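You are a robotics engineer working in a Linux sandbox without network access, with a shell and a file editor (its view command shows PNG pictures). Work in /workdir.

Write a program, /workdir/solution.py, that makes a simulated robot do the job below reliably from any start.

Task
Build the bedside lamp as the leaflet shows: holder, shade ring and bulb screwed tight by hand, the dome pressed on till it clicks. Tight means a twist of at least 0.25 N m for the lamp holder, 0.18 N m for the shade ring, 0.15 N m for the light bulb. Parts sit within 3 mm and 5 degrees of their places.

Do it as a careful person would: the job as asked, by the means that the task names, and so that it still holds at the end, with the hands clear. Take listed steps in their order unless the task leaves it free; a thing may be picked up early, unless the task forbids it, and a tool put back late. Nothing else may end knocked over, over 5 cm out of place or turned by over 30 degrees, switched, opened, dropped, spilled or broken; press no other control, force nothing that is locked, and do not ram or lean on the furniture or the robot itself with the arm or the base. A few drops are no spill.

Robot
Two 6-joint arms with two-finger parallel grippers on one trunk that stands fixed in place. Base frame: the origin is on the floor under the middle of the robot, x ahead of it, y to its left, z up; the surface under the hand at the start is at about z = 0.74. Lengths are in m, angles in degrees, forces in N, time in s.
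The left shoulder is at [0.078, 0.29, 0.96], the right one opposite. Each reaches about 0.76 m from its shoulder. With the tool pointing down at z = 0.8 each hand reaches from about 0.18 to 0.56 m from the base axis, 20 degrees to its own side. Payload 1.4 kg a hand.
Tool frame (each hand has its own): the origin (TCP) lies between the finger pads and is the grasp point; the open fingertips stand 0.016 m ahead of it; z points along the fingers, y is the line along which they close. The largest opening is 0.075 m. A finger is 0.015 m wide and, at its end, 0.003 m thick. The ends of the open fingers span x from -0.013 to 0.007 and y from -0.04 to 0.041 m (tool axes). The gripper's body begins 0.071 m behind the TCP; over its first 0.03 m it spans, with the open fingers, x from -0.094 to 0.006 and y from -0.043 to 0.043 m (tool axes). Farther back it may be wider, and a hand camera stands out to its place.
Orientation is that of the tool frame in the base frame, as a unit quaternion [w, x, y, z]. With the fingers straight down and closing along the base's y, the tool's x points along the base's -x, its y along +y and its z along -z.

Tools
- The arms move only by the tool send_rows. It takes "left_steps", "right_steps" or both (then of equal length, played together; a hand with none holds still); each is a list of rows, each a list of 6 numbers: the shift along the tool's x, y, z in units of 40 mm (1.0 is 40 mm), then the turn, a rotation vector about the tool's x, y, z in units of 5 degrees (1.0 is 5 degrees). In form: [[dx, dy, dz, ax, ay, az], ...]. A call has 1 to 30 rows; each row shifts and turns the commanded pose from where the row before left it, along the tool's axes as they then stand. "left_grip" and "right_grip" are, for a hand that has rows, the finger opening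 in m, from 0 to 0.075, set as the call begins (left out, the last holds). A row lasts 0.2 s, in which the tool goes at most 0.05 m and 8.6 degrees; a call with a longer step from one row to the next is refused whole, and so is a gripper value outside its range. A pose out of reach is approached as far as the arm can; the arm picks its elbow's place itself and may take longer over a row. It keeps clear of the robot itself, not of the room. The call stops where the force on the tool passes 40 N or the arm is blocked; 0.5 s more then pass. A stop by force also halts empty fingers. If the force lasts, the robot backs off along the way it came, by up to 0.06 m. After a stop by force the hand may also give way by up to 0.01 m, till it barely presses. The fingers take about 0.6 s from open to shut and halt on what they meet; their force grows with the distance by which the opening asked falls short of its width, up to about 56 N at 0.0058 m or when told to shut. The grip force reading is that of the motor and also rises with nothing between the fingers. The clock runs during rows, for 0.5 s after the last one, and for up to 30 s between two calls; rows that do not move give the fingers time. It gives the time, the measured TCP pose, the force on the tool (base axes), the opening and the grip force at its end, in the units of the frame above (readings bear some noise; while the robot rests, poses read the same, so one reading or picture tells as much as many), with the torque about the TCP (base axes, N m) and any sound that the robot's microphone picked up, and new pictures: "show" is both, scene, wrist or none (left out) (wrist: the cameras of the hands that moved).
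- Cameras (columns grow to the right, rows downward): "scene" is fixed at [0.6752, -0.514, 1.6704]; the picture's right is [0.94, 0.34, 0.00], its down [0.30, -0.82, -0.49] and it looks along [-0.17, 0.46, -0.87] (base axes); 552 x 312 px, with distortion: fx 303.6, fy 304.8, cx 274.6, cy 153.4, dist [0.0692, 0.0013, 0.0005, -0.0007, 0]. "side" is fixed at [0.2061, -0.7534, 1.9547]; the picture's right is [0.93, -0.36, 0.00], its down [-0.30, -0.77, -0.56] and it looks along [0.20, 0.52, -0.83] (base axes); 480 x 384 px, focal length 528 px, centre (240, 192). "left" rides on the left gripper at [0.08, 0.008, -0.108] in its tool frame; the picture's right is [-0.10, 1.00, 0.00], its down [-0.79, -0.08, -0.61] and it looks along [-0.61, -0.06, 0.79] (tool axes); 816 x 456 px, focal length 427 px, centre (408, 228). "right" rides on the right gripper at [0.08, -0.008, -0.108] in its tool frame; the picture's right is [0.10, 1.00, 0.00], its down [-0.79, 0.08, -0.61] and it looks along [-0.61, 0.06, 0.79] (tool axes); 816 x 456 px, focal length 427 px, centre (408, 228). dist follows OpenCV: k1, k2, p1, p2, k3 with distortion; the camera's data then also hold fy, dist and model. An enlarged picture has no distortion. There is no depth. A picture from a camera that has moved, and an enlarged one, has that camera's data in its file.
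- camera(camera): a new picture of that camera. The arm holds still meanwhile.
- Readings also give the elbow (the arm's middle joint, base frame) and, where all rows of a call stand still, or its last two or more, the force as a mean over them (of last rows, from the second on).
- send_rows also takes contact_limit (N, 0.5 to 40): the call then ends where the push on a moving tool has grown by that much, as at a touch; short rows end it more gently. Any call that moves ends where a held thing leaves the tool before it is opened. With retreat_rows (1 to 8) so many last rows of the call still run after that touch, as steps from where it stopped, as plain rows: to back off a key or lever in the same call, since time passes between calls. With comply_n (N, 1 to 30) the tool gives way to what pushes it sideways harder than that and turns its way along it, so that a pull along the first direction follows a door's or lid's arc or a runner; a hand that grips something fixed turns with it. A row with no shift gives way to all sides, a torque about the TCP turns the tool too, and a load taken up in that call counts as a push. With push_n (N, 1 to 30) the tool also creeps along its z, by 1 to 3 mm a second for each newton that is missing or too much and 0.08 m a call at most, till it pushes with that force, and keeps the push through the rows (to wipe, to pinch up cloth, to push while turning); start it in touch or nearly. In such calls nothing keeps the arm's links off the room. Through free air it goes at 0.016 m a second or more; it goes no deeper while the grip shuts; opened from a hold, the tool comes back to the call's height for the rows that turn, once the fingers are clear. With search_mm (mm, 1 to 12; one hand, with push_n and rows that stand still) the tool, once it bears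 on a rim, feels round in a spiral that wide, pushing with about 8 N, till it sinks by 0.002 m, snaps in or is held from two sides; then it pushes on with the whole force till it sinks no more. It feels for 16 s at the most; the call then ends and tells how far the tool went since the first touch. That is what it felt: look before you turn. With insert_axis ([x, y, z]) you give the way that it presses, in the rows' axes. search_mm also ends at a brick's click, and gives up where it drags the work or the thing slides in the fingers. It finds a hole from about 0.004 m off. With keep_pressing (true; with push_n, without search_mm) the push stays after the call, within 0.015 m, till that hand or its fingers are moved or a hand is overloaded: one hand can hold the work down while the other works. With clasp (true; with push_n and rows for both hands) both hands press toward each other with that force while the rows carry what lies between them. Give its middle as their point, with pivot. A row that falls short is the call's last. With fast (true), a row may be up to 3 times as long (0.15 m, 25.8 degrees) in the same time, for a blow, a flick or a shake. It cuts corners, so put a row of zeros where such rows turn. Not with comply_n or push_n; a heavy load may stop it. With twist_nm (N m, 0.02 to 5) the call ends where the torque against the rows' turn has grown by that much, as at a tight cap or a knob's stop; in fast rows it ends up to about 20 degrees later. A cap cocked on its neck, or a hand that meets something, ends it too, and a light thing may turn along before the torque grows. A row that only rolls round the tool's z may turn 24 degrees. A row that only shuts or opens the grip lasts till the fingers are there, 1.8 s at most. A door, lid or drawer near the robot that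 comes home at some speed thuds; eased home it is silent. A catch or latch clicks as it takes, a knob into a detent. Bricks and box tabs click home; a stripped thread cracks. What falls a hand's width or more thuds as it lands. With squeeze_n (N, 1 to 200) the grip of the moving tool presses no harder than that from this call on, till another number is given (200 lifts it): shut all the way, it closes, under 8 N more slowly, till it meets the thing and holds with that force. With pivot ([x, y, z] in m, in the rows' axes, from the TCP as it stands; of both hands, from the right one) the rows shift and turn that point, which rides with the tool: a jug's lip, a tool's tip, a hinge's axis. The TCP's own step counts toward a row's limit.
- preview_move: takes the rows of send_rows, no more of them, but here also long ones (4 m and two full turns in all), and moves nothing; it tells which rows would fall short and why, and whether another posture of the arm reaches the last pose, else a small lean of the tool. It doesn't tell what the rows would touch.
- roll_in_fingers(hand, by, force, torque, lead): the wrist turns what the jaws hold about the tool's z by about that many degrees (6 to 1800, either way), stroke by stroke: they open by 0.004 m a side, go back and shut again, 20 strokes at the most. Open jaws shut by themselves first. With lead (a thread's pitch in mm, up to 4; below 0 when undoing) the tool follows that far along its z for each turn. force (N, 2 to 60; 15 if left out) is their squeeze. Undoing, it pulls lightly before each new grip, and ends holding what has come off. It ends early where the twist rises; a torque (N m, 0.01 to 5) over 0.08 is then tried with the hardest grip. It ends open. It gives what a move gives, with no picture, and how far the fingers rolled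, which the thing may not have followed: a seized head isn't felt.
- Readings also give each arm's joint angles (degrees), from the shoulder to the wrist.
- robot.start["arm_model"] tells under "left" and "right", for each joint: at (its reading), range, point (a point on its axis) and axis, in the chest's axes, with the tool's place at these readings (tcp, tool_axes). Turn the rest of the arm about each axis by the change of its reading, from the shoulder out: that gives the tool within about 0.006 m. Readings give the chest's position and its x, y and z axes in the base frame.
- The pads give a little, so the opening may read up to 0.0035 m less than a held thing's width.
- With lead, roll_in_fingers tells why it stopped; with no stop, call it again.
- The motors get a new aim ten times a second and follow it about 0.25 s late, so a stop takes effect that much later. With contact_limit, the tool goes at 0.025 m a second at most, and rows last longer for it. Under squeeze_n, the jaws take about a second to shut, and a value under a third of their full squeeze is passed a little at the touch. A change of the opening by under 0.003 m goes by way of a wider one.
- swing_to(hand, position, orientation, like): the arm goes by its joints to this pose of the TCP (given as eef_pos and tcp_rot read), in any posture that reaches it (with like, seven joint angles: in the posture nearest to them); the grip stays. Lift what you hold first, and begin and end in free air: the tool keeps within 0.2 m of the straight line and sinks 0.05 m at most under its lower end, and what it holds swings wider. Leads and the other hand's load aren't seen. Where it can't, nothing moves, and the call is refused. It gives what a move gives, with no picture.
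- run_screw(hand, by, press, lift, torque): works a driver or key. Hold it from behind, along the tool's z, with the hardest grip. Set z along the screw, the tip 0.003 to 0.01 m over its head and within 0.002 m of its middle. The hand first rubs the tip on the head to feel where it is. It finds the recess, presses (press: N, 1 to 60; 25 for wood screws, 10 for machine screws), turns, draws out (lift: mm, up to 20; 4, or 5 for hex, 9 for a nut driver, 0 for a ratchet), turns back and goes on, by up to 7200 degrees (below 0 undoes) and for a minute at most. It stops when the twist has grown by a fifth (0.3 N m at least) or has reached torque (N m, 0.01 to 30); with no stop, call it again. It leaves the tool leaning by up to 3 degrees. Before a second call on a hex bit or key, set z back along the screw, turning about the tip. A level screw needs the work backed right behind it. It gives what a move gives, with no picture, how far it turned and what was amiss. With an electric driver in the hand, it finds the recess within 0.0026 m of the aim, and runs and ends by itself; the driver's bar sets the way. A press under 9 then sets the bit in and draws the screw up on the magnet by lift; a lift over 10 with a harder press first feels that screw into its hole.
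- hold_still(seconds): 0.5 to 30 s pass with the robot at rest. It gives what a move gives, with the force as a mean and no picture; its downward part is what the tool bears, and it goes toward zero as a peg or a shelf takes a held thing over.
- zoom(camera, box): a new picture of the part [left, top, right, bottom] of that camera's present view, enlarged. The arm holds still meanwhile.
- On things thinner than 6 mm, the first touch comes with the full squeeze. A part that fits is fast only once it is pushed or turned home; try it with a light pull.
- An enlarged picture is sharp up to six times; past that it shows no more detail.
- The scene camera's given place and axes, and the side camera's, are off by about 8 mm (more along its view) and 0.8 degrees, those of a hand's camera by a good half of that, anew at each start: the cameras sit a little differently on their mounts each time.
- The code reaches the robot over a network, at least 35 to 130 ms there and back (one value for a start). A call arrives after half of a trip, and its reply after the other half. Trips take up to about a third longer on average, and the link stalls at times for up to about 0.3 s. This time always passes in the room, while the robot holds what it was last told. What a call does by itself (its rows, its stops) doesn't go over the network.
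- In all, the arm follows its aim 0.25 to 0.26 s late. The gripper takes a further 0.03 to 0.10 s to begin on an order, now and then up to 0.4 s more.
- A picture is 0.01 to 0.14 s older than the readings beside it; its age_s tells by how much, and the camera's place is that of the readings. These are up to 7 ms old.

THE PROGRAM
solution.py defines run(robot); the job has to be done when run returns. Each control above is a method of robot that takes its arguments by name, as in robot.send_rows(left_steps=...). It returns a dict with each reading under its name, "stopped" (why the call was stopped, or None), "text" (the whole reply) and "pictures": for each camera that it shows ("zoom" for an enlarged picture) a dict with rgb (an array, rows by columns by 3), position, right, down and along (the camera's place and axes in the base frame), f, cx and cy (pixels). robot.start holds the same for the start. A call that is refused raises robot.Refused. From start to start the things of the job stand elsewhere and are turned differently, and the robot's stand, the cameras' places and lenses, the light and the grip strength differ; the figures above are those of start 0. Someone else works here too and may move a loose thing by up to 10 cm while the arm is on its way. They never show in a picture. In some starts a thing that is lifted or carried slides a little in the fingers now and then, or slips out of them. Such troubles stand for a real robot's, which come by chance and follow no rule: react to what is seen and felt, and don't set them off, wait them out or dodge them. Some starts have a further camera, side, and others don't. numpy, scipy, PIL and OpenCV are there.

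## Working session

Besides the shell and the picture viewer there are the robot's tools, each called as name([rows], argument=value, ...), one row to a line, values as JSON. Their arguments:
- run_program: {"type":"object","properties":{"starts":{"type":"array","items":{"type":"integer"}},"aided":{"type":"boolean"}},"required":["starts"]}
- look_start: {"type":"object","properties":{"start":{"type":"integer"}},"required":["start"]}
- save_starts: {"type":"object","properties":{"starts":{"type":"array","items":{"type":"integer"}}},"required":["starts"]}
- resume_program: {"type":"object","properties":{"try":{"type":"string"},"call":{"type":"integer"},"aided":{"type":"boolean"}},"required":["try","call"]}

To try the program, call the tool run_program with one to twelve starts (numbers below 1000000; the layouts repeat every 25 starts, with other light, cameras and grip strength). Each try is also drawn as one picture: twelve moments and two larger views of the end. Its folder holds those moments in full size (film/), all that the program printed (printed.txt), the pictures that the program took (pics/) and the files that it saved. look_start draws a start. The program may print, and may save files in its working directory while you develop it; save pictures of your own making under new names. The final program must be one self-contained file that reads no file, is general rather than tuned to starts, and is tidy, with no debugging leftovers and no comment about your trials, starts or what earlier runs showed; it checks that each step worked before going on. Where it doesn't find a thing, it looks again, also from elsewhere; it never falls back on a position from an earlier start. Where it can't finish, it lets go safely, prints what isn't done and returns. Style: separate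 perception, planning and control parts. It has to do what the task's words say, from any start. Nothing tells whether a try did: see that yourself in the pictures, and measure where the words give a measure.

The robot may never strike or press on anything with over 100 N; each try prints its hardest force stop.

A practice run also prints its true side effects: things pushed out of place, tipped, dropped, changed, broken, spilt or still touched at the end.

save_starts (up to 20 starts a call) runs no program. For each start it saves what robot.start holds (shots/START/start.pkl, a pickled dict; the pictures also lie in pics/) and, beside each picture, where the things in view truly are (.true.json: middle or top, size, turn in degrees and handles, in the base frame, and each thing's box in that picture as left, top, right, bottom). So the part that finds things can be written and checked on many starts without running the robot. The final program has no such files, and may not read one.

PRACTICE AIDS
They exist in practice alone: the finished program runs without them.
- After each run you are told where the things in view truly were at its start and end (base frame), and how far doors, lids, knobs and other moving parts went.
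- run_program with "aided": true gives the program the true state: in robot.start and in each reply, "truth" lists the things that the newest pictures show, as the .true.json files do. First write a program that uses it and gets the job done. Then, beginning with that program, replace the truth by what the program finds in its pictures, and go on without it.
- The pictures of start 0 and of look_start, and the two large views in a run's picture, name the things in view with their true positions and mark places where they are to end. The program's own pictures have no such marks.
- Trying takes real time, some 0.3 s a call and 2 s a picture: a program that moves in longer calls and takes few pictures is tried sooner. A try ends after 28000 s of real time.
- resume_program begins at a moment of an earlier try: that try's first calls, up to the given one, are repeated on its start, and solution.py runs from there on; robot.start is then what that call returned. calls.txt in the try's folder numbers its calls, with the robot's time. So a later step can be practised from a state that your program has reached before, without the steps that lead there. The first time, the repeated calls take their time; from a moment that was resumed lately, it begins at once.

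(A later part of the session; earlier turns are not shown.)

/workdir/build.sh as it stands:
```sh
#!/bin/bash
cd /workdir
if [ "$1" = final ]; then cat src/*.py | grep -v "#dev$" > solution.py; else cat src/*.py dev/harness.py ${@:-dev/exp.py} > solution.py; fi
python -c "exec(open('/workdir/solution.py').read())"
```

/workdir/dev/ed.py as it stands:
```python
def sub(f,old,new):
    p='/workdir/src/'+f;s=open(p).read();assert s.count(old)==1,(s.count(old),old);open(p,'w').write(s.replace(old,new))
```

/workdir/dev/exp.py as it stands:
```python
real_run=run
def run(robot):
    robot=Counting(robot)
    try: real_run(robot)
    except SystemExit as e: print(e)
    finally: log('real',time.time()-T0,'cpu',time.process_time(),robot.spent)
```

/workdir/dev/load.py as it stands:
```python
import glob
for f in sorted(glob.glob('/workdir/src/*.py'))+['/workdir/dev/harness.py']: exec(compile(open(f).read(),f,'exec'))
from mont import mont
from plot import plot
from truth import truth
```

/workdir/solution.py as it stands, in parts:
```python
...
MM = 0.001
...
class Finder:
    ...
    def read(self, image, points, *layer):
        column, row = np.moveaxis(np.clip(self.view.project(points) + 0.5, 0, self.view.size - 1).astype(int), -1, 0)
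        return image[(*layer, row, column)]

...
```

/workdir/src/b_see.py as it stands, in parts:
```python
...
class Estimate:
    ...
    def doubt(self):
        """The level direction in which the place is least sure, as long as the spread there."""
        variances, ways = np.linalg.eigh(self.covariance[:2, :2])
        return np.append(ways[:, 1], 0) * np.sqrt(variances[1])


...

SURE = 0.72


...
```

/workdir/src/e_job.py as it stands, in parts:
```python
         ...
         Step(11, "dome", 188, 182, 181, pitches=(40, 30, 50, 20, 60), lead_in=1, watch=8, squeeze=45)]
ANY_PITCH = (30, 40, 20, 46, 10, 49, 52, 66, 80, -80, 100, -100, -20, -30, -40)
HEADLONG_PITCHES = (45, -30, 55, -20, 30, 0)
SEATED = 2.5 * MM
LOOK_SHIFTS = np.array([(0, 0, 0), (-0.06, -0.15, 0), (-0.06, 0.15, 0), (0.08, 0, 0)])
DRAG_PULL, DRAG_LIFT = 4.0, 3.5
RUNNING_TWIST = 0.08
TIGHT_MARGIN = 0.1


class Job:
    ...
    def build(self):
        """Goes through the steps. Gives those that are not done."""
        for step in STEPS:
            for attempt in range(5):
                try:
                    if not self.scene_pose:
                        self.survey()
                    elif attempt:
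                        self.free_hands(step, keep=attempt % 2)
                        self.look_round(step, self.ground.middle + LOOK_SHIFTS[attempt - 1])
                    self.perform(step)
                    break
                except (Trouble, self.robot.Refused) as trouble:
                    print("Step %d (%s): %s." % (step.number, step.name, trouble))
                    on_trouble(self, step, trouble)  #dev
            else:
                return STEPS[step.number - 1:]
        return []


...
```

```bash
cd /workdir; sed -n '1,/^class Fit/p' src/b_see.py; cat src/d_move.py
```

```text
# ======================================================================================
# Perception
# ======================================================================================

class Rig:
    """An arm and its hand camera, with the errors that have been learnt about them.

    A posture is a pair of rows: the joint readings, and how far each joint's play is taken up (-1 to 1).
    The errors are the joints' offsets, play and flex under gravity, and a shift and a turn each of the base and the camera's mount.
    """

    OFFSETS, PLAY, FLEX, BASE, MOUNT = (slice(first, first + 6) for first in range(0, 30, 6))

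    def __init__(self, start, side):
        self.side = side
        self.chain = Chain(start["arm_model"][side], start["chest position"], start["chest axes"])
        tcp, tool = self.chain.pose(self.chain.measured(start, side))
        picture = start["pictures"][side]
        self.eye = (picture["position"] - tcp) @ tool
        self.eye_axes = tool.T @ picture_axes(picture)
        units = np.array([DEG] * 18 + [MM] * 3 + [DEG] * 3 + [MM] * 3 + [DEG] * 3)
        self.expected = units * np.ravel([(0, 0.3, 0, 0, 0, 0), (-0.18, -0.09, -0.02, -0.05, -0.08, -0.08), (0, 1.2, 0.2, 3.3, 4.7, 0),
                                          (0, 0, -2, 0, -0.9, 0), (0, 0, 0, 0, 0, 0)])
        self.spread = units * np.ravel([(0.5, 0.4, 0.4, 4, 4, 4), (0.02,) * 6, (0.01, 0.3, 0.5, 1, 1.3, 0.01),
                                        (15, 8, 5, 0.25, 0.4, 0.01), (4, 4, 4, 0.4, 0.4, 0.4)])
        self.errors = self.expected.copy()

    @property
    def base(self):
        return self.chain.points[0] + self.errors[self.BASE][:3]

    def bend(self, links, errors):
        """How far the hand's weight bends each joint."""
        tcp, _, points, axes = self.chain.frames(links)
        return (np.cross(UP, (points[..., 5:, :] + tcp[..., None, :]) / 2 - points) * axes).sum(-1) * errors[self.FLEX]

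    def frames(self, joints, errors=None):
        """Like Chain.frames, for joint readings, in the room."""
        errors = self.errors if errors is None else errors
        links, lean = joints + errors[self.OFFSETS], turn(errors[self.BASE][3:])
        tcp, tool, points, axes = self.chain.frames(links + self.bend(links, errors))
        shift = self.chain.points[0] + errors[self.BASE][:3] - lean @ self.chain.points[0]
        return tcp @ lean.T + shift, lean @ tool, points @ lean.T + shift, axes @ lean.T

    def tool(self, posture, errors=None):
        errors = self.errors if errors is None else errors
        return self.frames(posture[..., 0, :] + posture[..., 1, :] * errors[self.PLAY], errors)[:2]

    def camera(self, posture, errors=None):
        errors = self.errors if errors is None else errors
        position, rotation = self.tool(posture, errors)
        rotation = rotation @ turn(errors[self.MOUNT][3:])
        return position + rotation @ (self.eye + errors[self.MOUNT][:3]), rotation @ self.eye_axes

    def solve(self, position, rotation, seed=None):
        """Joint readings that put the tool at a pose, and their least distance from a joint limit (below 0: out of reach)."""
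        offsets, lean = self.errors[self.OFFSETS], turn(self.errors[self.BASE][3:])
        target = (position - self.base) @ lean + self.chain.points[0]
        links, reached = self.chain.solve(target, lean.T @ rotation, None if seed is None else seed + offsets)
        joints = links - self.bend(links, self.errors) - offsets
        return joints, np.where(reached, self.chain.room(joints), -1.0)

    def plan(self, position, rotation, seed=None):
        """Like solve, but stricter: the true joints, which the readings are off from, need room too, and the elbow needs some bend."""
        joints, room = self.solve(position, rotation, seed)
        true, reached = self.chain.solve(position, rotation, joints)
        bend = np.minimum(joints, true)[..., 2] - STRETCHED
        return joints, np.where(reached, np.min([room, self.chain.room(true), bend / 3], 0), -1.0)


def picture_axes(picture):
    return turn(turn_vector(np.stack([picture["right"], picture["down"], picture["along"]], 1)))


def sample(image, pixels):
    pixels = pixels.astype(np.float32)
    return cv2.remap(image, pixels[..., 0], pixels[..., 1], cv2.INTER_LINEAR, borderMode=cv2.BORDER_REPLICATE)


class View:
    """A picture with its camera. A hand camera's view also knows the arm's posture and the fingers' opening."""

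    def __init__(self, picture, rig=None, posture=None, opening=None):
        self.rgb, self.focal = picture["rgb"], picture["f"]
        self.centre = np.array([picture["cx"], picture["cy"]]) - 0.5
        if "dist" in picture:
            lens = np.array([[self.focal, 0, self.centre[0]], [0, picture["fy"], self.centre[1]], [0, 0, 1]])
            ideal = np.array([[self.focal, 0, self.centre[0]], [0, self.focal, self.centre[1]], [0, 0, 1]])
            self.rgb = cv2.undistort(self.rgb, lens, np.array(picture["dist"]), None, ideal)
        self.image = cv2.GaussianBlur(self.rgb.astype(np.float32), (0, 0), 0.7) + 12
        self.size = np.array(self.rgb.shape[1::-1])
        self.position, self.axes = np.array(picture["position"], float), picture_axes(picture)
        self.rig, self.posture, self.opening, self.blinds = rig, posture, opening, []
        self.refresh()

    def refresh(self):
        """Takes over the rig's latest calibration."""
        if self.rig:
            self.position, self.axes = self.rig.camera(self.posture)
            self.tool = self.rig.tool(self.posture)
            self.blinds = [Gripper(self.tool, self.opening, 0.8 * MM, [RACKS])]

    def local(self, points):
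        return (points - self.position) @ self.axes

    def project(self, points):
        local = self.local(points)
        return local[..., :2] / np.maximum(local[..., 2:], 1e-3) * self.focal + self.centre

    def shows(self, points, others=()):
        """Which points lie in the picture and behind neither the fingers nor the other things."""
        pixels = self.project(points)
        seen = (pixels > 2).all(1) & (pixels < self.size - 3).all(1) & (self.local(points)[:, 2] > 0.02)
        for other in [*self.blinds, *others]:
            if seen.any():
                seen[seen] = ~other.hides(points[seen], self.position)
        return seen

    def across(self, normals):
        return unit((normals @ self.axes)[:, :2])

    def outline(self, thing, others=(), spacing=3.0):
        """Points on the edges that a thing would show, and the edges' normals in the picture."""
        axes = thing.axes
        points, normals = thing.shape.edges((self.position - thing.position) @ axes)
        points, normals = points @ axes.T + thing.position, normals @ axes.T
        kept = np.unique((self.project(points) // spacing) @ [1, 5000], return_index=True)[1]
        kept = kept[self.shows(points[kept], others)]
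        return points[kept], self.across(normals[kept])

    def leverage(self, points, normals):
        """How far each edge moves in the picture, along its normal, for a shift of its point."""
        local = self.local(points)
        slope = -(normals * local[:, :2]).sum(1, keepdims=True) / local[:, 2:]
        return np.hstack([normals, slope]) * self.focal / local[:, 2:] @ self.axes.T

    def contrast(self, points, normals, reach):
        """Slope of the picture, and its brightness, at each whole pixel from -reach to reach along the normals."""
        line = self.project(points)[:, None] + np.arange(-reach - 1, reach + 2)[:, None] * normals[:, None]
        total = sum(sample(self.image, line + aside * normals[:, None, ::-1] * [-1, 1]) for aside in (-1, 0, 1))
        return length(total[:, 2:] - total[:, :-2]) / 2, total[:, 1:-1].mean(2)

    def seek(self, points, normals, reach):
        """Offset in pixels of the likeliest edge near each point, and how much to trust it (0 to 1)."""
        reach = int(np.ceil(reach)) + 1
        slope, brightness = self.contrast(points, normals, reach)
        strength, offsets = (slope / brightness)[:, 1:-1], np.arange(1 - reach, reach)
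        crest = (slope[:, 1:-1] >= slope[:, :-2]) & (slope[:, 1:-1] >= slope[:, 2:])
        merit = crest * np.minimum(strength, 0.08 + 0.1 * strength) * np.exp(-2 * (offsets / reach) ** 2)
        best, fine, _ = peaks(slope, merit)
        return offsets[best] + fine, np.clip(strength[np.arange(len(best)), best] / 0.04, 0, 1) ** 2 * (merit.max(1) > 0)


def peaks(slope, merit):
    """For each row: the inner column of the highest merit, the slope's crest relative to it, and the slope there."""
    best = merit.argmax(1)
    before, peak, after = (slope[np.arange(len(best)), best + k] for k in range(3))
    return best, np.clip(0.5 * (before - after) / np.minimum(before - 2 * peak + after, -1e-6), -0.5, 0.5), peak


def robust_step(jacobian, offsets, trust, scale, prior, pull):
    """Least-squares step that discounts outliers; prior is a precision, pull the step that it wants."""
    step = np.zeros(len(prior))
    for _ in range(6):
        weight = trust / (1 + ((offsets - jacobian @ step) / scale) ** 2) ** 2
        information = jacobian.T @ (jacobian * weight[:, None])
        step = np.linalg.solve(information + prior, jacobian.T @ (weight * offsets) + prior @ pull)
    return step, information


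class Fit:


# ======================================================================================
# Control
# ======================================================================================

class Hand:
    """Moves one arm. Each joint stops short of its aim by a friction band, so aims are set that much ahead."""

    BACKLASH = 0.15 * DEG
    STIFFNESS = np.array([80, 80, 80, 20, 10, 10])
    JERKINESS = np.array([0.1, 0.2, 0.25, 0.2, 0.13, 0.1]) * DEG

    def __init__(self, robot, rig):
        self.robot, self.rig, self.side = robot, rig, rig.side
        self.band = np.array([0.4, 1.35, 0.75, 0.92, 0.66, 0.52]) * DEG
        self.lead, self.slack = np.zeros(6), 0.0
        self.held = self.grasp = None
        self.unsure = self.clicked = False
        self.joints = self.aim = rig.chain.measured(robot.start, self.side)
        self.command = rig.chain.pose(self.aim)
        self.note(robot.start)

    @property
    def posture(self):
        return np.array([self.joints, np.concatenate([[self.slack], np.clip((self.aim - self.joints) / self.band, -3, 3)[1:]])])

    @property
    def sag(self):
        """How far a load or a contact holds each joint back, beyond its friction."""
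        return self.aim - self.joints - self.lead

    @property
    def pose(self):
        return self.rig.tool(self.posture)

    @property
    def load(self):
        """What the hand holds, as it lies in the room."""
        return self.held.carried(*self.pose)

    @property
    def body(self):
        return Gripper(self.pose, self.opening, 3 * MM)

    @property
    def grips(self):
        """Whether the fingers stand as far apart as the held part is wide."""
        return self.held is not None and 0.6 * self.grasp.width < self.opening < self.grasp.width + 3 * MM

    @property
    def holds_well(self):
        """Whether the held part still lies about as it was grasped."""
        meant = self.grasp.held(self.held)
        return length(self.held.middle - meant.middle) < 6 * MM and angle_between(self.held.axis, meant.axis) < 12 * DEG

    def note(self, reply):
        joints = self.rig.chain.measured(reply, self.side)
        self.slack = np.clip(self.slack + (joints - self.joints)[0] / self.BACKLASH, -1, 1)
        self.joints, self.reply = joints, reply
        self.opening = reply[self.side + "_finger_gap"]
        self.force, self.torque = np.array(reply[self.side + "_wrist_force"]), np.array(reply[self.side + "_wrist_torque"])

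    def rows(self, aims):
        """Rows that lead through the aims. The robot rounds a row to 0.1 mm and 0.01 degrees; the next one makes up for that."""
        aims = np.vstack([self.aim, aims])
        while True:
            goals, axes = self.rig.chain.pose(aims)
            long = np.flatnonzero((length(np.diff(goals, axis=0)) > 0.045) | (length(turn_vector(inverse(axes[:-1]) @ axes[1:])) > 8 * DEG))
            if not len(long):
                break
            aims = np.insert(aims, long + 1, (aims[long] + aims[long + 1]) / 2, 0)
        (position, rotation), rows = self.command, []
        for goal, wanted in zip(goals[1:], axes[1:]):
            shift, twist = np.round((goal - position) @ rotation, 4), np.round(turn_vector(rotation.T @ wanted) / DEG, 2)
            position, rotation = position + rotation @ shift, rotation @ turn(twist * DEG)
            rows.append([*shift / 0.04, *twist / 5])
        return rows, (position, rotation)

    def send(self, rows, **options):
        if "grip" in options:
            options[self.side + "_grip"] = float(options.pop("grip"))
        reply = self.robot.send_rows(**{self.side + "_steps": np.asarray(rows, float).tolist()}, **options)
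        self.note(reply)
        self.clicked |= any(sound in reply["text"] for sound in ("click", "snap"))
        stopped = reply["stopped"] or ("out of reach" if "out of reach" in reply["text"] else None)
        if stopped:
            self.aim, self.lead, self.command = self.joints, np.zeros(6), self.rig.chain.pose(self.joints)
            self.unsure = True
        return stopped

    def follow(self, path, rest=2, strain=None, **options):
        """Drives the joints through a list of readings, under a given strain or else the present one. Tells whether it was stopped."""
        path = np.vstack([self.joints, path])
        steps = np.diff(path, axis=0)
        lead, aims = self.lead, [self.joints + self.lead]
        for k, step in enumerate(steps):
            lead = np.where(np.abs(step) > 1e-5, np.sign(step) * self.band, lead)
            if k == 0 and np.abs(lead - self.lead).max() > 0.3 * DEG:
                aims.append(path[0] + 0.85 * lead + 0.15 * self.lead)
            aims.append(path[k + 1] + lead)
        sag = self.sag if strain is None else strain
        stopped = self.play(np.array(aims[1:] + aims[-1:] * rest) + sag, **options)
        if not stopped:
            driven, way = np.abs(steps).max(0) > 1e-5, np.sign(lead)
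            excess = (self.aim - self.joints - sag - lead) * way
            turned = driven & (way * self.lead < -0.7 * self.band) & (np.abs(steps).sum(0) < 8 * DEG) & (np.abs(excess) < 0.6 * DEG)
            self.band = np.clip(self.band + 0.08 * excess * turned, 0.2 * DEG, 1.9 * DEG)
            self.lead = np.where(driven, way * (self.band + 0.4 * np.clip(excess, -0.2 * DEG, 0.2 * DEG)), lead)
        return stopped

    def play(self, aims, **options):
        """Sends the arm's aim through a list of joint angles."""
        rows, command = self.rows(aims)
        for first in range(0, len(rows), 30):
            stopped = self.send(rows[first:first + 30], **options)
            if stopped:
                return stopped
        self.aim, self.command = aims[-1], command
        return None

    def relax(self):
        """Takes back the strain that a load or a contact has built up."""
        self.play(np.linspace(self.aim, self.joints, 4)[1:])
        self.lead = np.clip(self.aim - self.joints, -self.band, self.band)

    def recount(self):
        """In free air there is no strain: if some shows after a stop, the count of the aim is off. Tells whether it was."""
        self.unsure = np.abs(self.sag).max() > (1.2 if self.unsure else 4) * DEG
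        if self.unsure:
            self.aim = self.joints + self.lead
            self.command = self.rig.chain.pose(self.aim)
        return self.unsure

    def readings_for(self, joints):
        """The readings at which the links stand at these play-free angles, coming from where they are."""
        play = self.rig.errors[Rig.PLAY]
        links = np.vstack([self.joints + self.posture[1] * play, joints])
        taken, readings = self.posture[1], []
        for link, step in zip(links[1:], np.diff(links, axis=0)):
            taken = np.where(np.abs(step) > 0.02 * DEG, np.sign(step), taken)
            readings.append(link - taken * play)
        return np.array(readings)

    def travel(self, way, **options):
        """Moves briskly along straight joint-space legs, easing in and out."""
        way = np.vstack([self.joints, way])
        fine = np.vstack([np.linspace(a, b, 20, endpoint=False) for a, b in zip(way, way[1:])] + [way[-1]])
        position, rotation = self.rig.chain.pose(fine)
        shifts, turns = length(np.diff(position, axis=0)), length(turn_vector(inverse(rotation[:-1]) @ rotation[1:]))
        effort = np.concatenate([[0], np.cumsum(np.maximum(shifts / 0.03, turns / (6.5 * DEG)))])
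        share = np.linspace(0, 1, int(1.25 * effort[-1]) + 4)[1:]
        marks = effort[-1] * (share - 0.1 * np.sin(2 * np.pi * share))
        return self.follow(self.readings_for(np.stack([np.interp(marks, effort, column) for column in fine.T], 1)), **options)

    def slide(self, position, rotation=None, pace=6 * MM, **options):
        """Moves the tool along a straight line, a pace per row."""
        here, now = self.pose
        twist = turn_vector((now if rotation is None else rotation) @ now.T)
        share = np.linspace(0, 1, int(max(length(position - here) / pace, length(twist) / (3 * DEG))) + 2)[1:, None]
        joints, room = self.rig.solve(here + share * (position - here), turn(share * twist) @ now, self.joints)
        if room.min() < 0:
            raise Trouble("a pose is out of the %s arm's reach" % self.side)
        return self.follow(self.readings_for(joints), **options)

    def back_off(self, up=UP):
        self.slide(*standoff(self.rig, *self.pose, up), rest=3)

    def strain_for(self, force):
        """The strain at which the tool exerts a force."""
        tcp, _, points, axes = self.rig.frames(self.joints)
        return np.cross(axes, tcp - points) @ force / self.STIFFNESS

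    def wind(self, grasp, thing, first, last, lead=0.0, push=0.0, rest=0):
        """Turns a grasp about a thing's axis from one spin to another, following a thread of that lead per turn."""
        spins = np.linspace(first, last, int(abs(last - first) / (7.5 * DEG)) + 2)[1:]
        positions, rotations = grasp.poses(thing, spins)
        joints, room = self.rig.solve(positions + np.outer(spins - first, thing.axis) * lead / (2 * np.pi), rotations)
        if room.min() < 0 or self.follow(self.readings_for(joints), rest, self.strain_for(-push * UP)):
            raise Trouble("the %s hand cannot turn the %s" % (self.side, thing.name))

    def bear_down(self, push):
        """Presses straight down with so much more force."""
        return self.play(np.linspace(self.aim, self.aim + self.strain_for(-push * UP), 4)[[1, 2, 3, 3]])

    def settle(self, position, rotation, across, upright, point=np.zeros(3), along=UP):
        """Nudges a point of the tool to where this pose has it, each time with the joints that promise most.

        across is the miss allowed beside a steep line of direction along, and upright the miss in height.
        """
        weight = np.diag(1 / np.array([across, across, upright] + [1.5 * DEG] * 3))
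        weight[:2, 2] = -along[:2] / along[2] / across
        choices = (np.arange(1, 64)[:, None] >> np.arange(6) & 1).astype(float)
        sag = self.sag
        for _ in range(6):
            here, now = self.pose
            spot = here + now @ point
            miss = weight @ np.concatenate([position + rotation @ point - spot, turn_vector(rotation @ now.T)])
            if max(length(miss[:2]), abs(miss[2]), length(miss[3:])) < 1 or np.abs(self.sag - sag).max() > 1.5 * DEG:
                break
            points, axes = self.rig.frames(self.joints)[2:]
            effect = weight @ np.hstack([np.cross(axes, spot - points), axes]).T
            effects = effect * choices[:, None]
            steps = np.linalg.solve(inverse(effects) @ effects + np.eye(6) / (3 * DEG) ** 2, (miss @ effects)[..., None])[..., 0]
            noise = (length(effect.T) * self.JERKINESS) ** 2 * np.where(steps * self.lead < 0, 2, 1) * choices
            step = steps[(length(miss - steps @ effect.T) ** 2 + noise.sum(1)).argmin()]
            taken = self.posture[1]
            self.follow([self.joints + step - np.where(step != 0, np.sign(step) - taken, 0) * self.rig.errors[Rig.PLAY]], rest=1)

    @property
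    def fall(self):
        """How the held part's underside moves for each radian of the shoulder's lowering joint."""
        points, axes = self.rig.frames(self.joints)[2:]
        return np.cross(axes[1], self.load.position - points[1])

    def sink(self, depth, push=1.0 * DEG):
        """Lowers the held part by the shoulder alone, which keeps it on a known line; the other joints are left to yield.

        It goes on until the part is down that far, or the shoulder's strain has grown by push. Tells whether it got there.
        """
        goal, shoulder = self.load.position[2] - depth, np.eye(6)[1] * -np.sign(depth * self.fall[2])
        sag, lead = self.sag, shoulder * self.band
        aim, self.lead = self.aim + lead - self.lead, lead
        while True:
            left = (self.load.position[2] - goal) * np.sign(depth)
            if left < 0.5 * MM or (aim - self.joints - lead - sag) @ shoulder > push:
                return left < 0.5 * MM
            step = np.clip(left, 2 * MM, 12 * MM)
            if self.play(np.linspace(0.15 * self.aim + 0.85 * aim, aim + shoulder * step / abs(self.fall[2]), int(step / (1.5 * MM)) + 2)):
                return False
            aim = self.aim

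    def grip(self, opening, squeeze=200):
        """Moves the fingers, anew if a stop halts them, and waits till they are there or have come to rest on something."""
        for _ in range(3):
            if not self.send(np.zeros((1, 6)), grip=opening, squeeze_n=squeeze):
                break
        for _ in range(4):
            before = self.opening
            if opening and abs(opening - before) < 2 * MM:
                break
            self.send(np.zeros((2, 6)))
            if abs(self.opening - before) < 0.7 * MM:
                break

    def look(self, target=None, magnification=1.8):
        """A picture from the hand camera, enlarged round a target if one is given."""
        if target is None:
            picture = self.robot.camera(camera=self.side)["pictures"][self.side]
        else:
            whole = self.robot.start["pictures"][self.side]
            position, axes = self.rig.camera(self.posture)
            local, size = (target - position) @ axes, np.array(whole["rgb"].shape[1::-1])
            half = np.round(size / magnification / 2)
            middle = np.clip(np.round(local[:2] / local[2] * whole["f"] + size / 2), half, size - half)
            picture = self.robot.zoom(camera=self.side, box=[int(v) for v in (*(middle - half), *(middle + half))])["pictures"]["zoom"]
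        return View(picture, self.rig, self.posture, self.opening)
```

```bash
cd /workdir; ./build.sh final; awk 'length>140{print "long "FNR}' solution.py; python - <<'EOF'
import ast,re,collections
s=open('solution.py').read();t=ast.parse(s)
words=collections.Counter(re.findall(r'[A-Za-z_]\w*',re.sub(r'""".*?"""|#.*?\n','',s,flags=re.S)))
defs=[n.name for n in ast.walk(t) if isinstance(n,(ast.FunctionDef,ast.ClassDef))]+[x.id for n in t.body if isinstance(n,ast.Assign) for x in ast.walk(n.targets[0]) if isinstance(x,ast.Name)]+[(a.asname or a.name) for n in t.body if isinstance(n,(ast.Import,ast.ImportFrom)) for a in n.names]
print('unused',[d for d in defs if words[d]<2])
for f in ast.walk(t):
    if isinstance(f,ast.FunctionDef):
        loads={n.id for n in ast.walk(f) if isinstance(n,ast.Name) and isinstance(n.ctx,ast.Load)}
        st={n.id for n in ast.walk(f) if isinstance(n,ast.Name) and isinstance(n.ctx,ast.Store)}|{a.arg for a in f.args.args}
        u=st-loads-{'_','self'}
        if u: print(f.name,u)
EOF
export OMP_NUM_THREADS=1; (python dev/mock.py 1 9 11 > /tmp/s1.txt 2>&1 &  python dev/mock.py 17 19 20 > /tmp/s2.txt 2>&1; wait); cat /tmp/s1.txt /tmp/s2.txt | grep -v "DRAG" | cut -c1-330
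```

```text
unused []
start 1 []
    cov: R44 w28/10 col: L40 w33/10 sle: R30 L30 w28/10 bea: R30 w33/10 col: L30 w33/10 spa: L30 w33/10 hol: R30 w28/8 r162 r174 r66 sha: R29 w39/10 rin: R30 w39/8 r150 r174 r66 bul: R30 w33/9 r126 r150 r66 dom: R40 w28/10 | R [49.1 44.9] cpu 32 rows 3742
start 9 []
    cov: L50 w28/10 col: R30 w33/10 sle: L46 w33/10 bea: R40 w33/10 col: R30 w33/10 spa: R30 w33/10 hol: R30 w28/7 r162 r174 r66 sha: R29 w45/10 rin: R30 w45/9 r150 r216 r66 bul: R30 w33/9 r126 r156 r66 dom: R40 w28/10 | R [63.2 43.9] cpu 28 rows 3522
start 11 []
    cov: L50 w33/10 col: L46 w33/10 sle: R30 L30 w33/10 bea: L30 w33/10 col: L30 w33/10 spa: R30 w33/10 hol: R30 w28/8 r162 r174 r66 sha: R41 w28/10 rin: R20 w45/9 r138 r216 r66 bul: R30 w33/9 r120 r150 r66 dom: R40 w28/10 | R [54.8 45.2] cpu 32 rows 3673
start 17 []
    cov: R44 w28/10 col: L30 w33/10 sle: L30 w33/10 bea: R46 w33/10 col: L30 w33/10 spa: R30 w33/10 hol: R30 w28/9 r114 l168 l66 sha: R41 w39/10 rin: R30 w33/9 r90 l168 l66 bul: R40 w33/10 r102 l144 l66 dom: R50 w28/10 | R [46.  51.6] cpu 28 rows 3528
start 19 []
    cov: R44 w33/10 col: R30 w33/10 sle: R30 w33/10 bea: R30 w33/10 col: L40 w33/10 spa: L40 w33/10 hol: R30 w28/8 r156 r168 r66 sha: R29 w39/10 rin: R30 w33/8 r138 r168 r66 bul: R30 w33/9 r120 r150 r66 dom: R40 w28/10 | R [58.3 45.7] cpu 31 rows 3433
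start 20 []
    cov: R44 w28/10 col: L30 w33/8 sle: L30 w28/9 bea: R30 w33/10 col: R30 w33/10 spa: R30 w33/10 hol: R30 w28/9 r192 r192 r66 sha: R29 w39/10 rin: R30 w33/6 r174 r204 r66 bul: R30 w33/7 r150 r186 r66 dom: R40 w28/10 | R [51.3 35.5] cpu 29 rows 3324
```

```bash
cd /workdir; python - <<'EOF'
exec(open('/workdir/dev/ed.py').read())
sub('e_job.py','''except (Trouble, self.robot.Refused) as trouble:''','''except (Trouble, ValueError, self.robot.Refused) as trouble:''')
sub('b_see.py','''SURE = 0.72
''','''# The credit from which on a find is beyond doubt.
SURE = 0.72
''')
sub('e_job.py','''ANY_PITCH = (''','''# How far a hand may lean (degrees, the best first) for a part that is only to be moved, and for one that stands on its head.
ANY_PITCH = (''')
sub('e_job.py','''SEATED = 2.5 * MM
LOOK_SHIFTS = np.array([(0, 0, 0), (-0.06, -0.15, 0), (-0.06, 0.15, 0), (0.08, 0, 0)])
DRAG_PULL, DRAG_LIFT = 4.0, 3.5
RUNNING_TWIST = 0.08
TIGHT_MARGIN = 0.1
''','''# How near its seat a part has to be seen.
SEATED = 2.5 * MM
# Where the cameras are pointed, from the middle of the things, at each further look round.
LOOK_SHIFTS = np.array([(0, 0, 0), (-0.06, -0.15, 0), (-0.06, 0.15, 0), (0.08, 0, 0)])
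# The forces (N) with which the foot is drawn along and eased off the table.
DRAG_PULL, DRAG_LIFT = 4.0, 3.5
# The twist (N m) that the joints' friction adds to the reading, and the twist that is given beyond what the task asks.
RUNNING_TWIST, TIGHT_MARGIN = 0.08, 0.1
''')
EOF
./build.sh final; awk 'length>140{print "long "FNR}' solution.py; cp solution.py dev/final_v3.py; grep -n "open(\|pickle\|#dev\|print(" solution.py; wc -l solution.py; md5sum solution.py
```

```text
2332:                    print("Step %d (%s): %s." % (step.number, step.name, trouble))
2344:        print("The hands are not clear: %s." % trouble)
2345:    print("Not done: " + ", ".join(step.name for step in undone) + "." if undone else "The lamp is built.")
2345 solution.py
8a37ee58e4b87bb0ca578ee409bcddfb  solution.py
```

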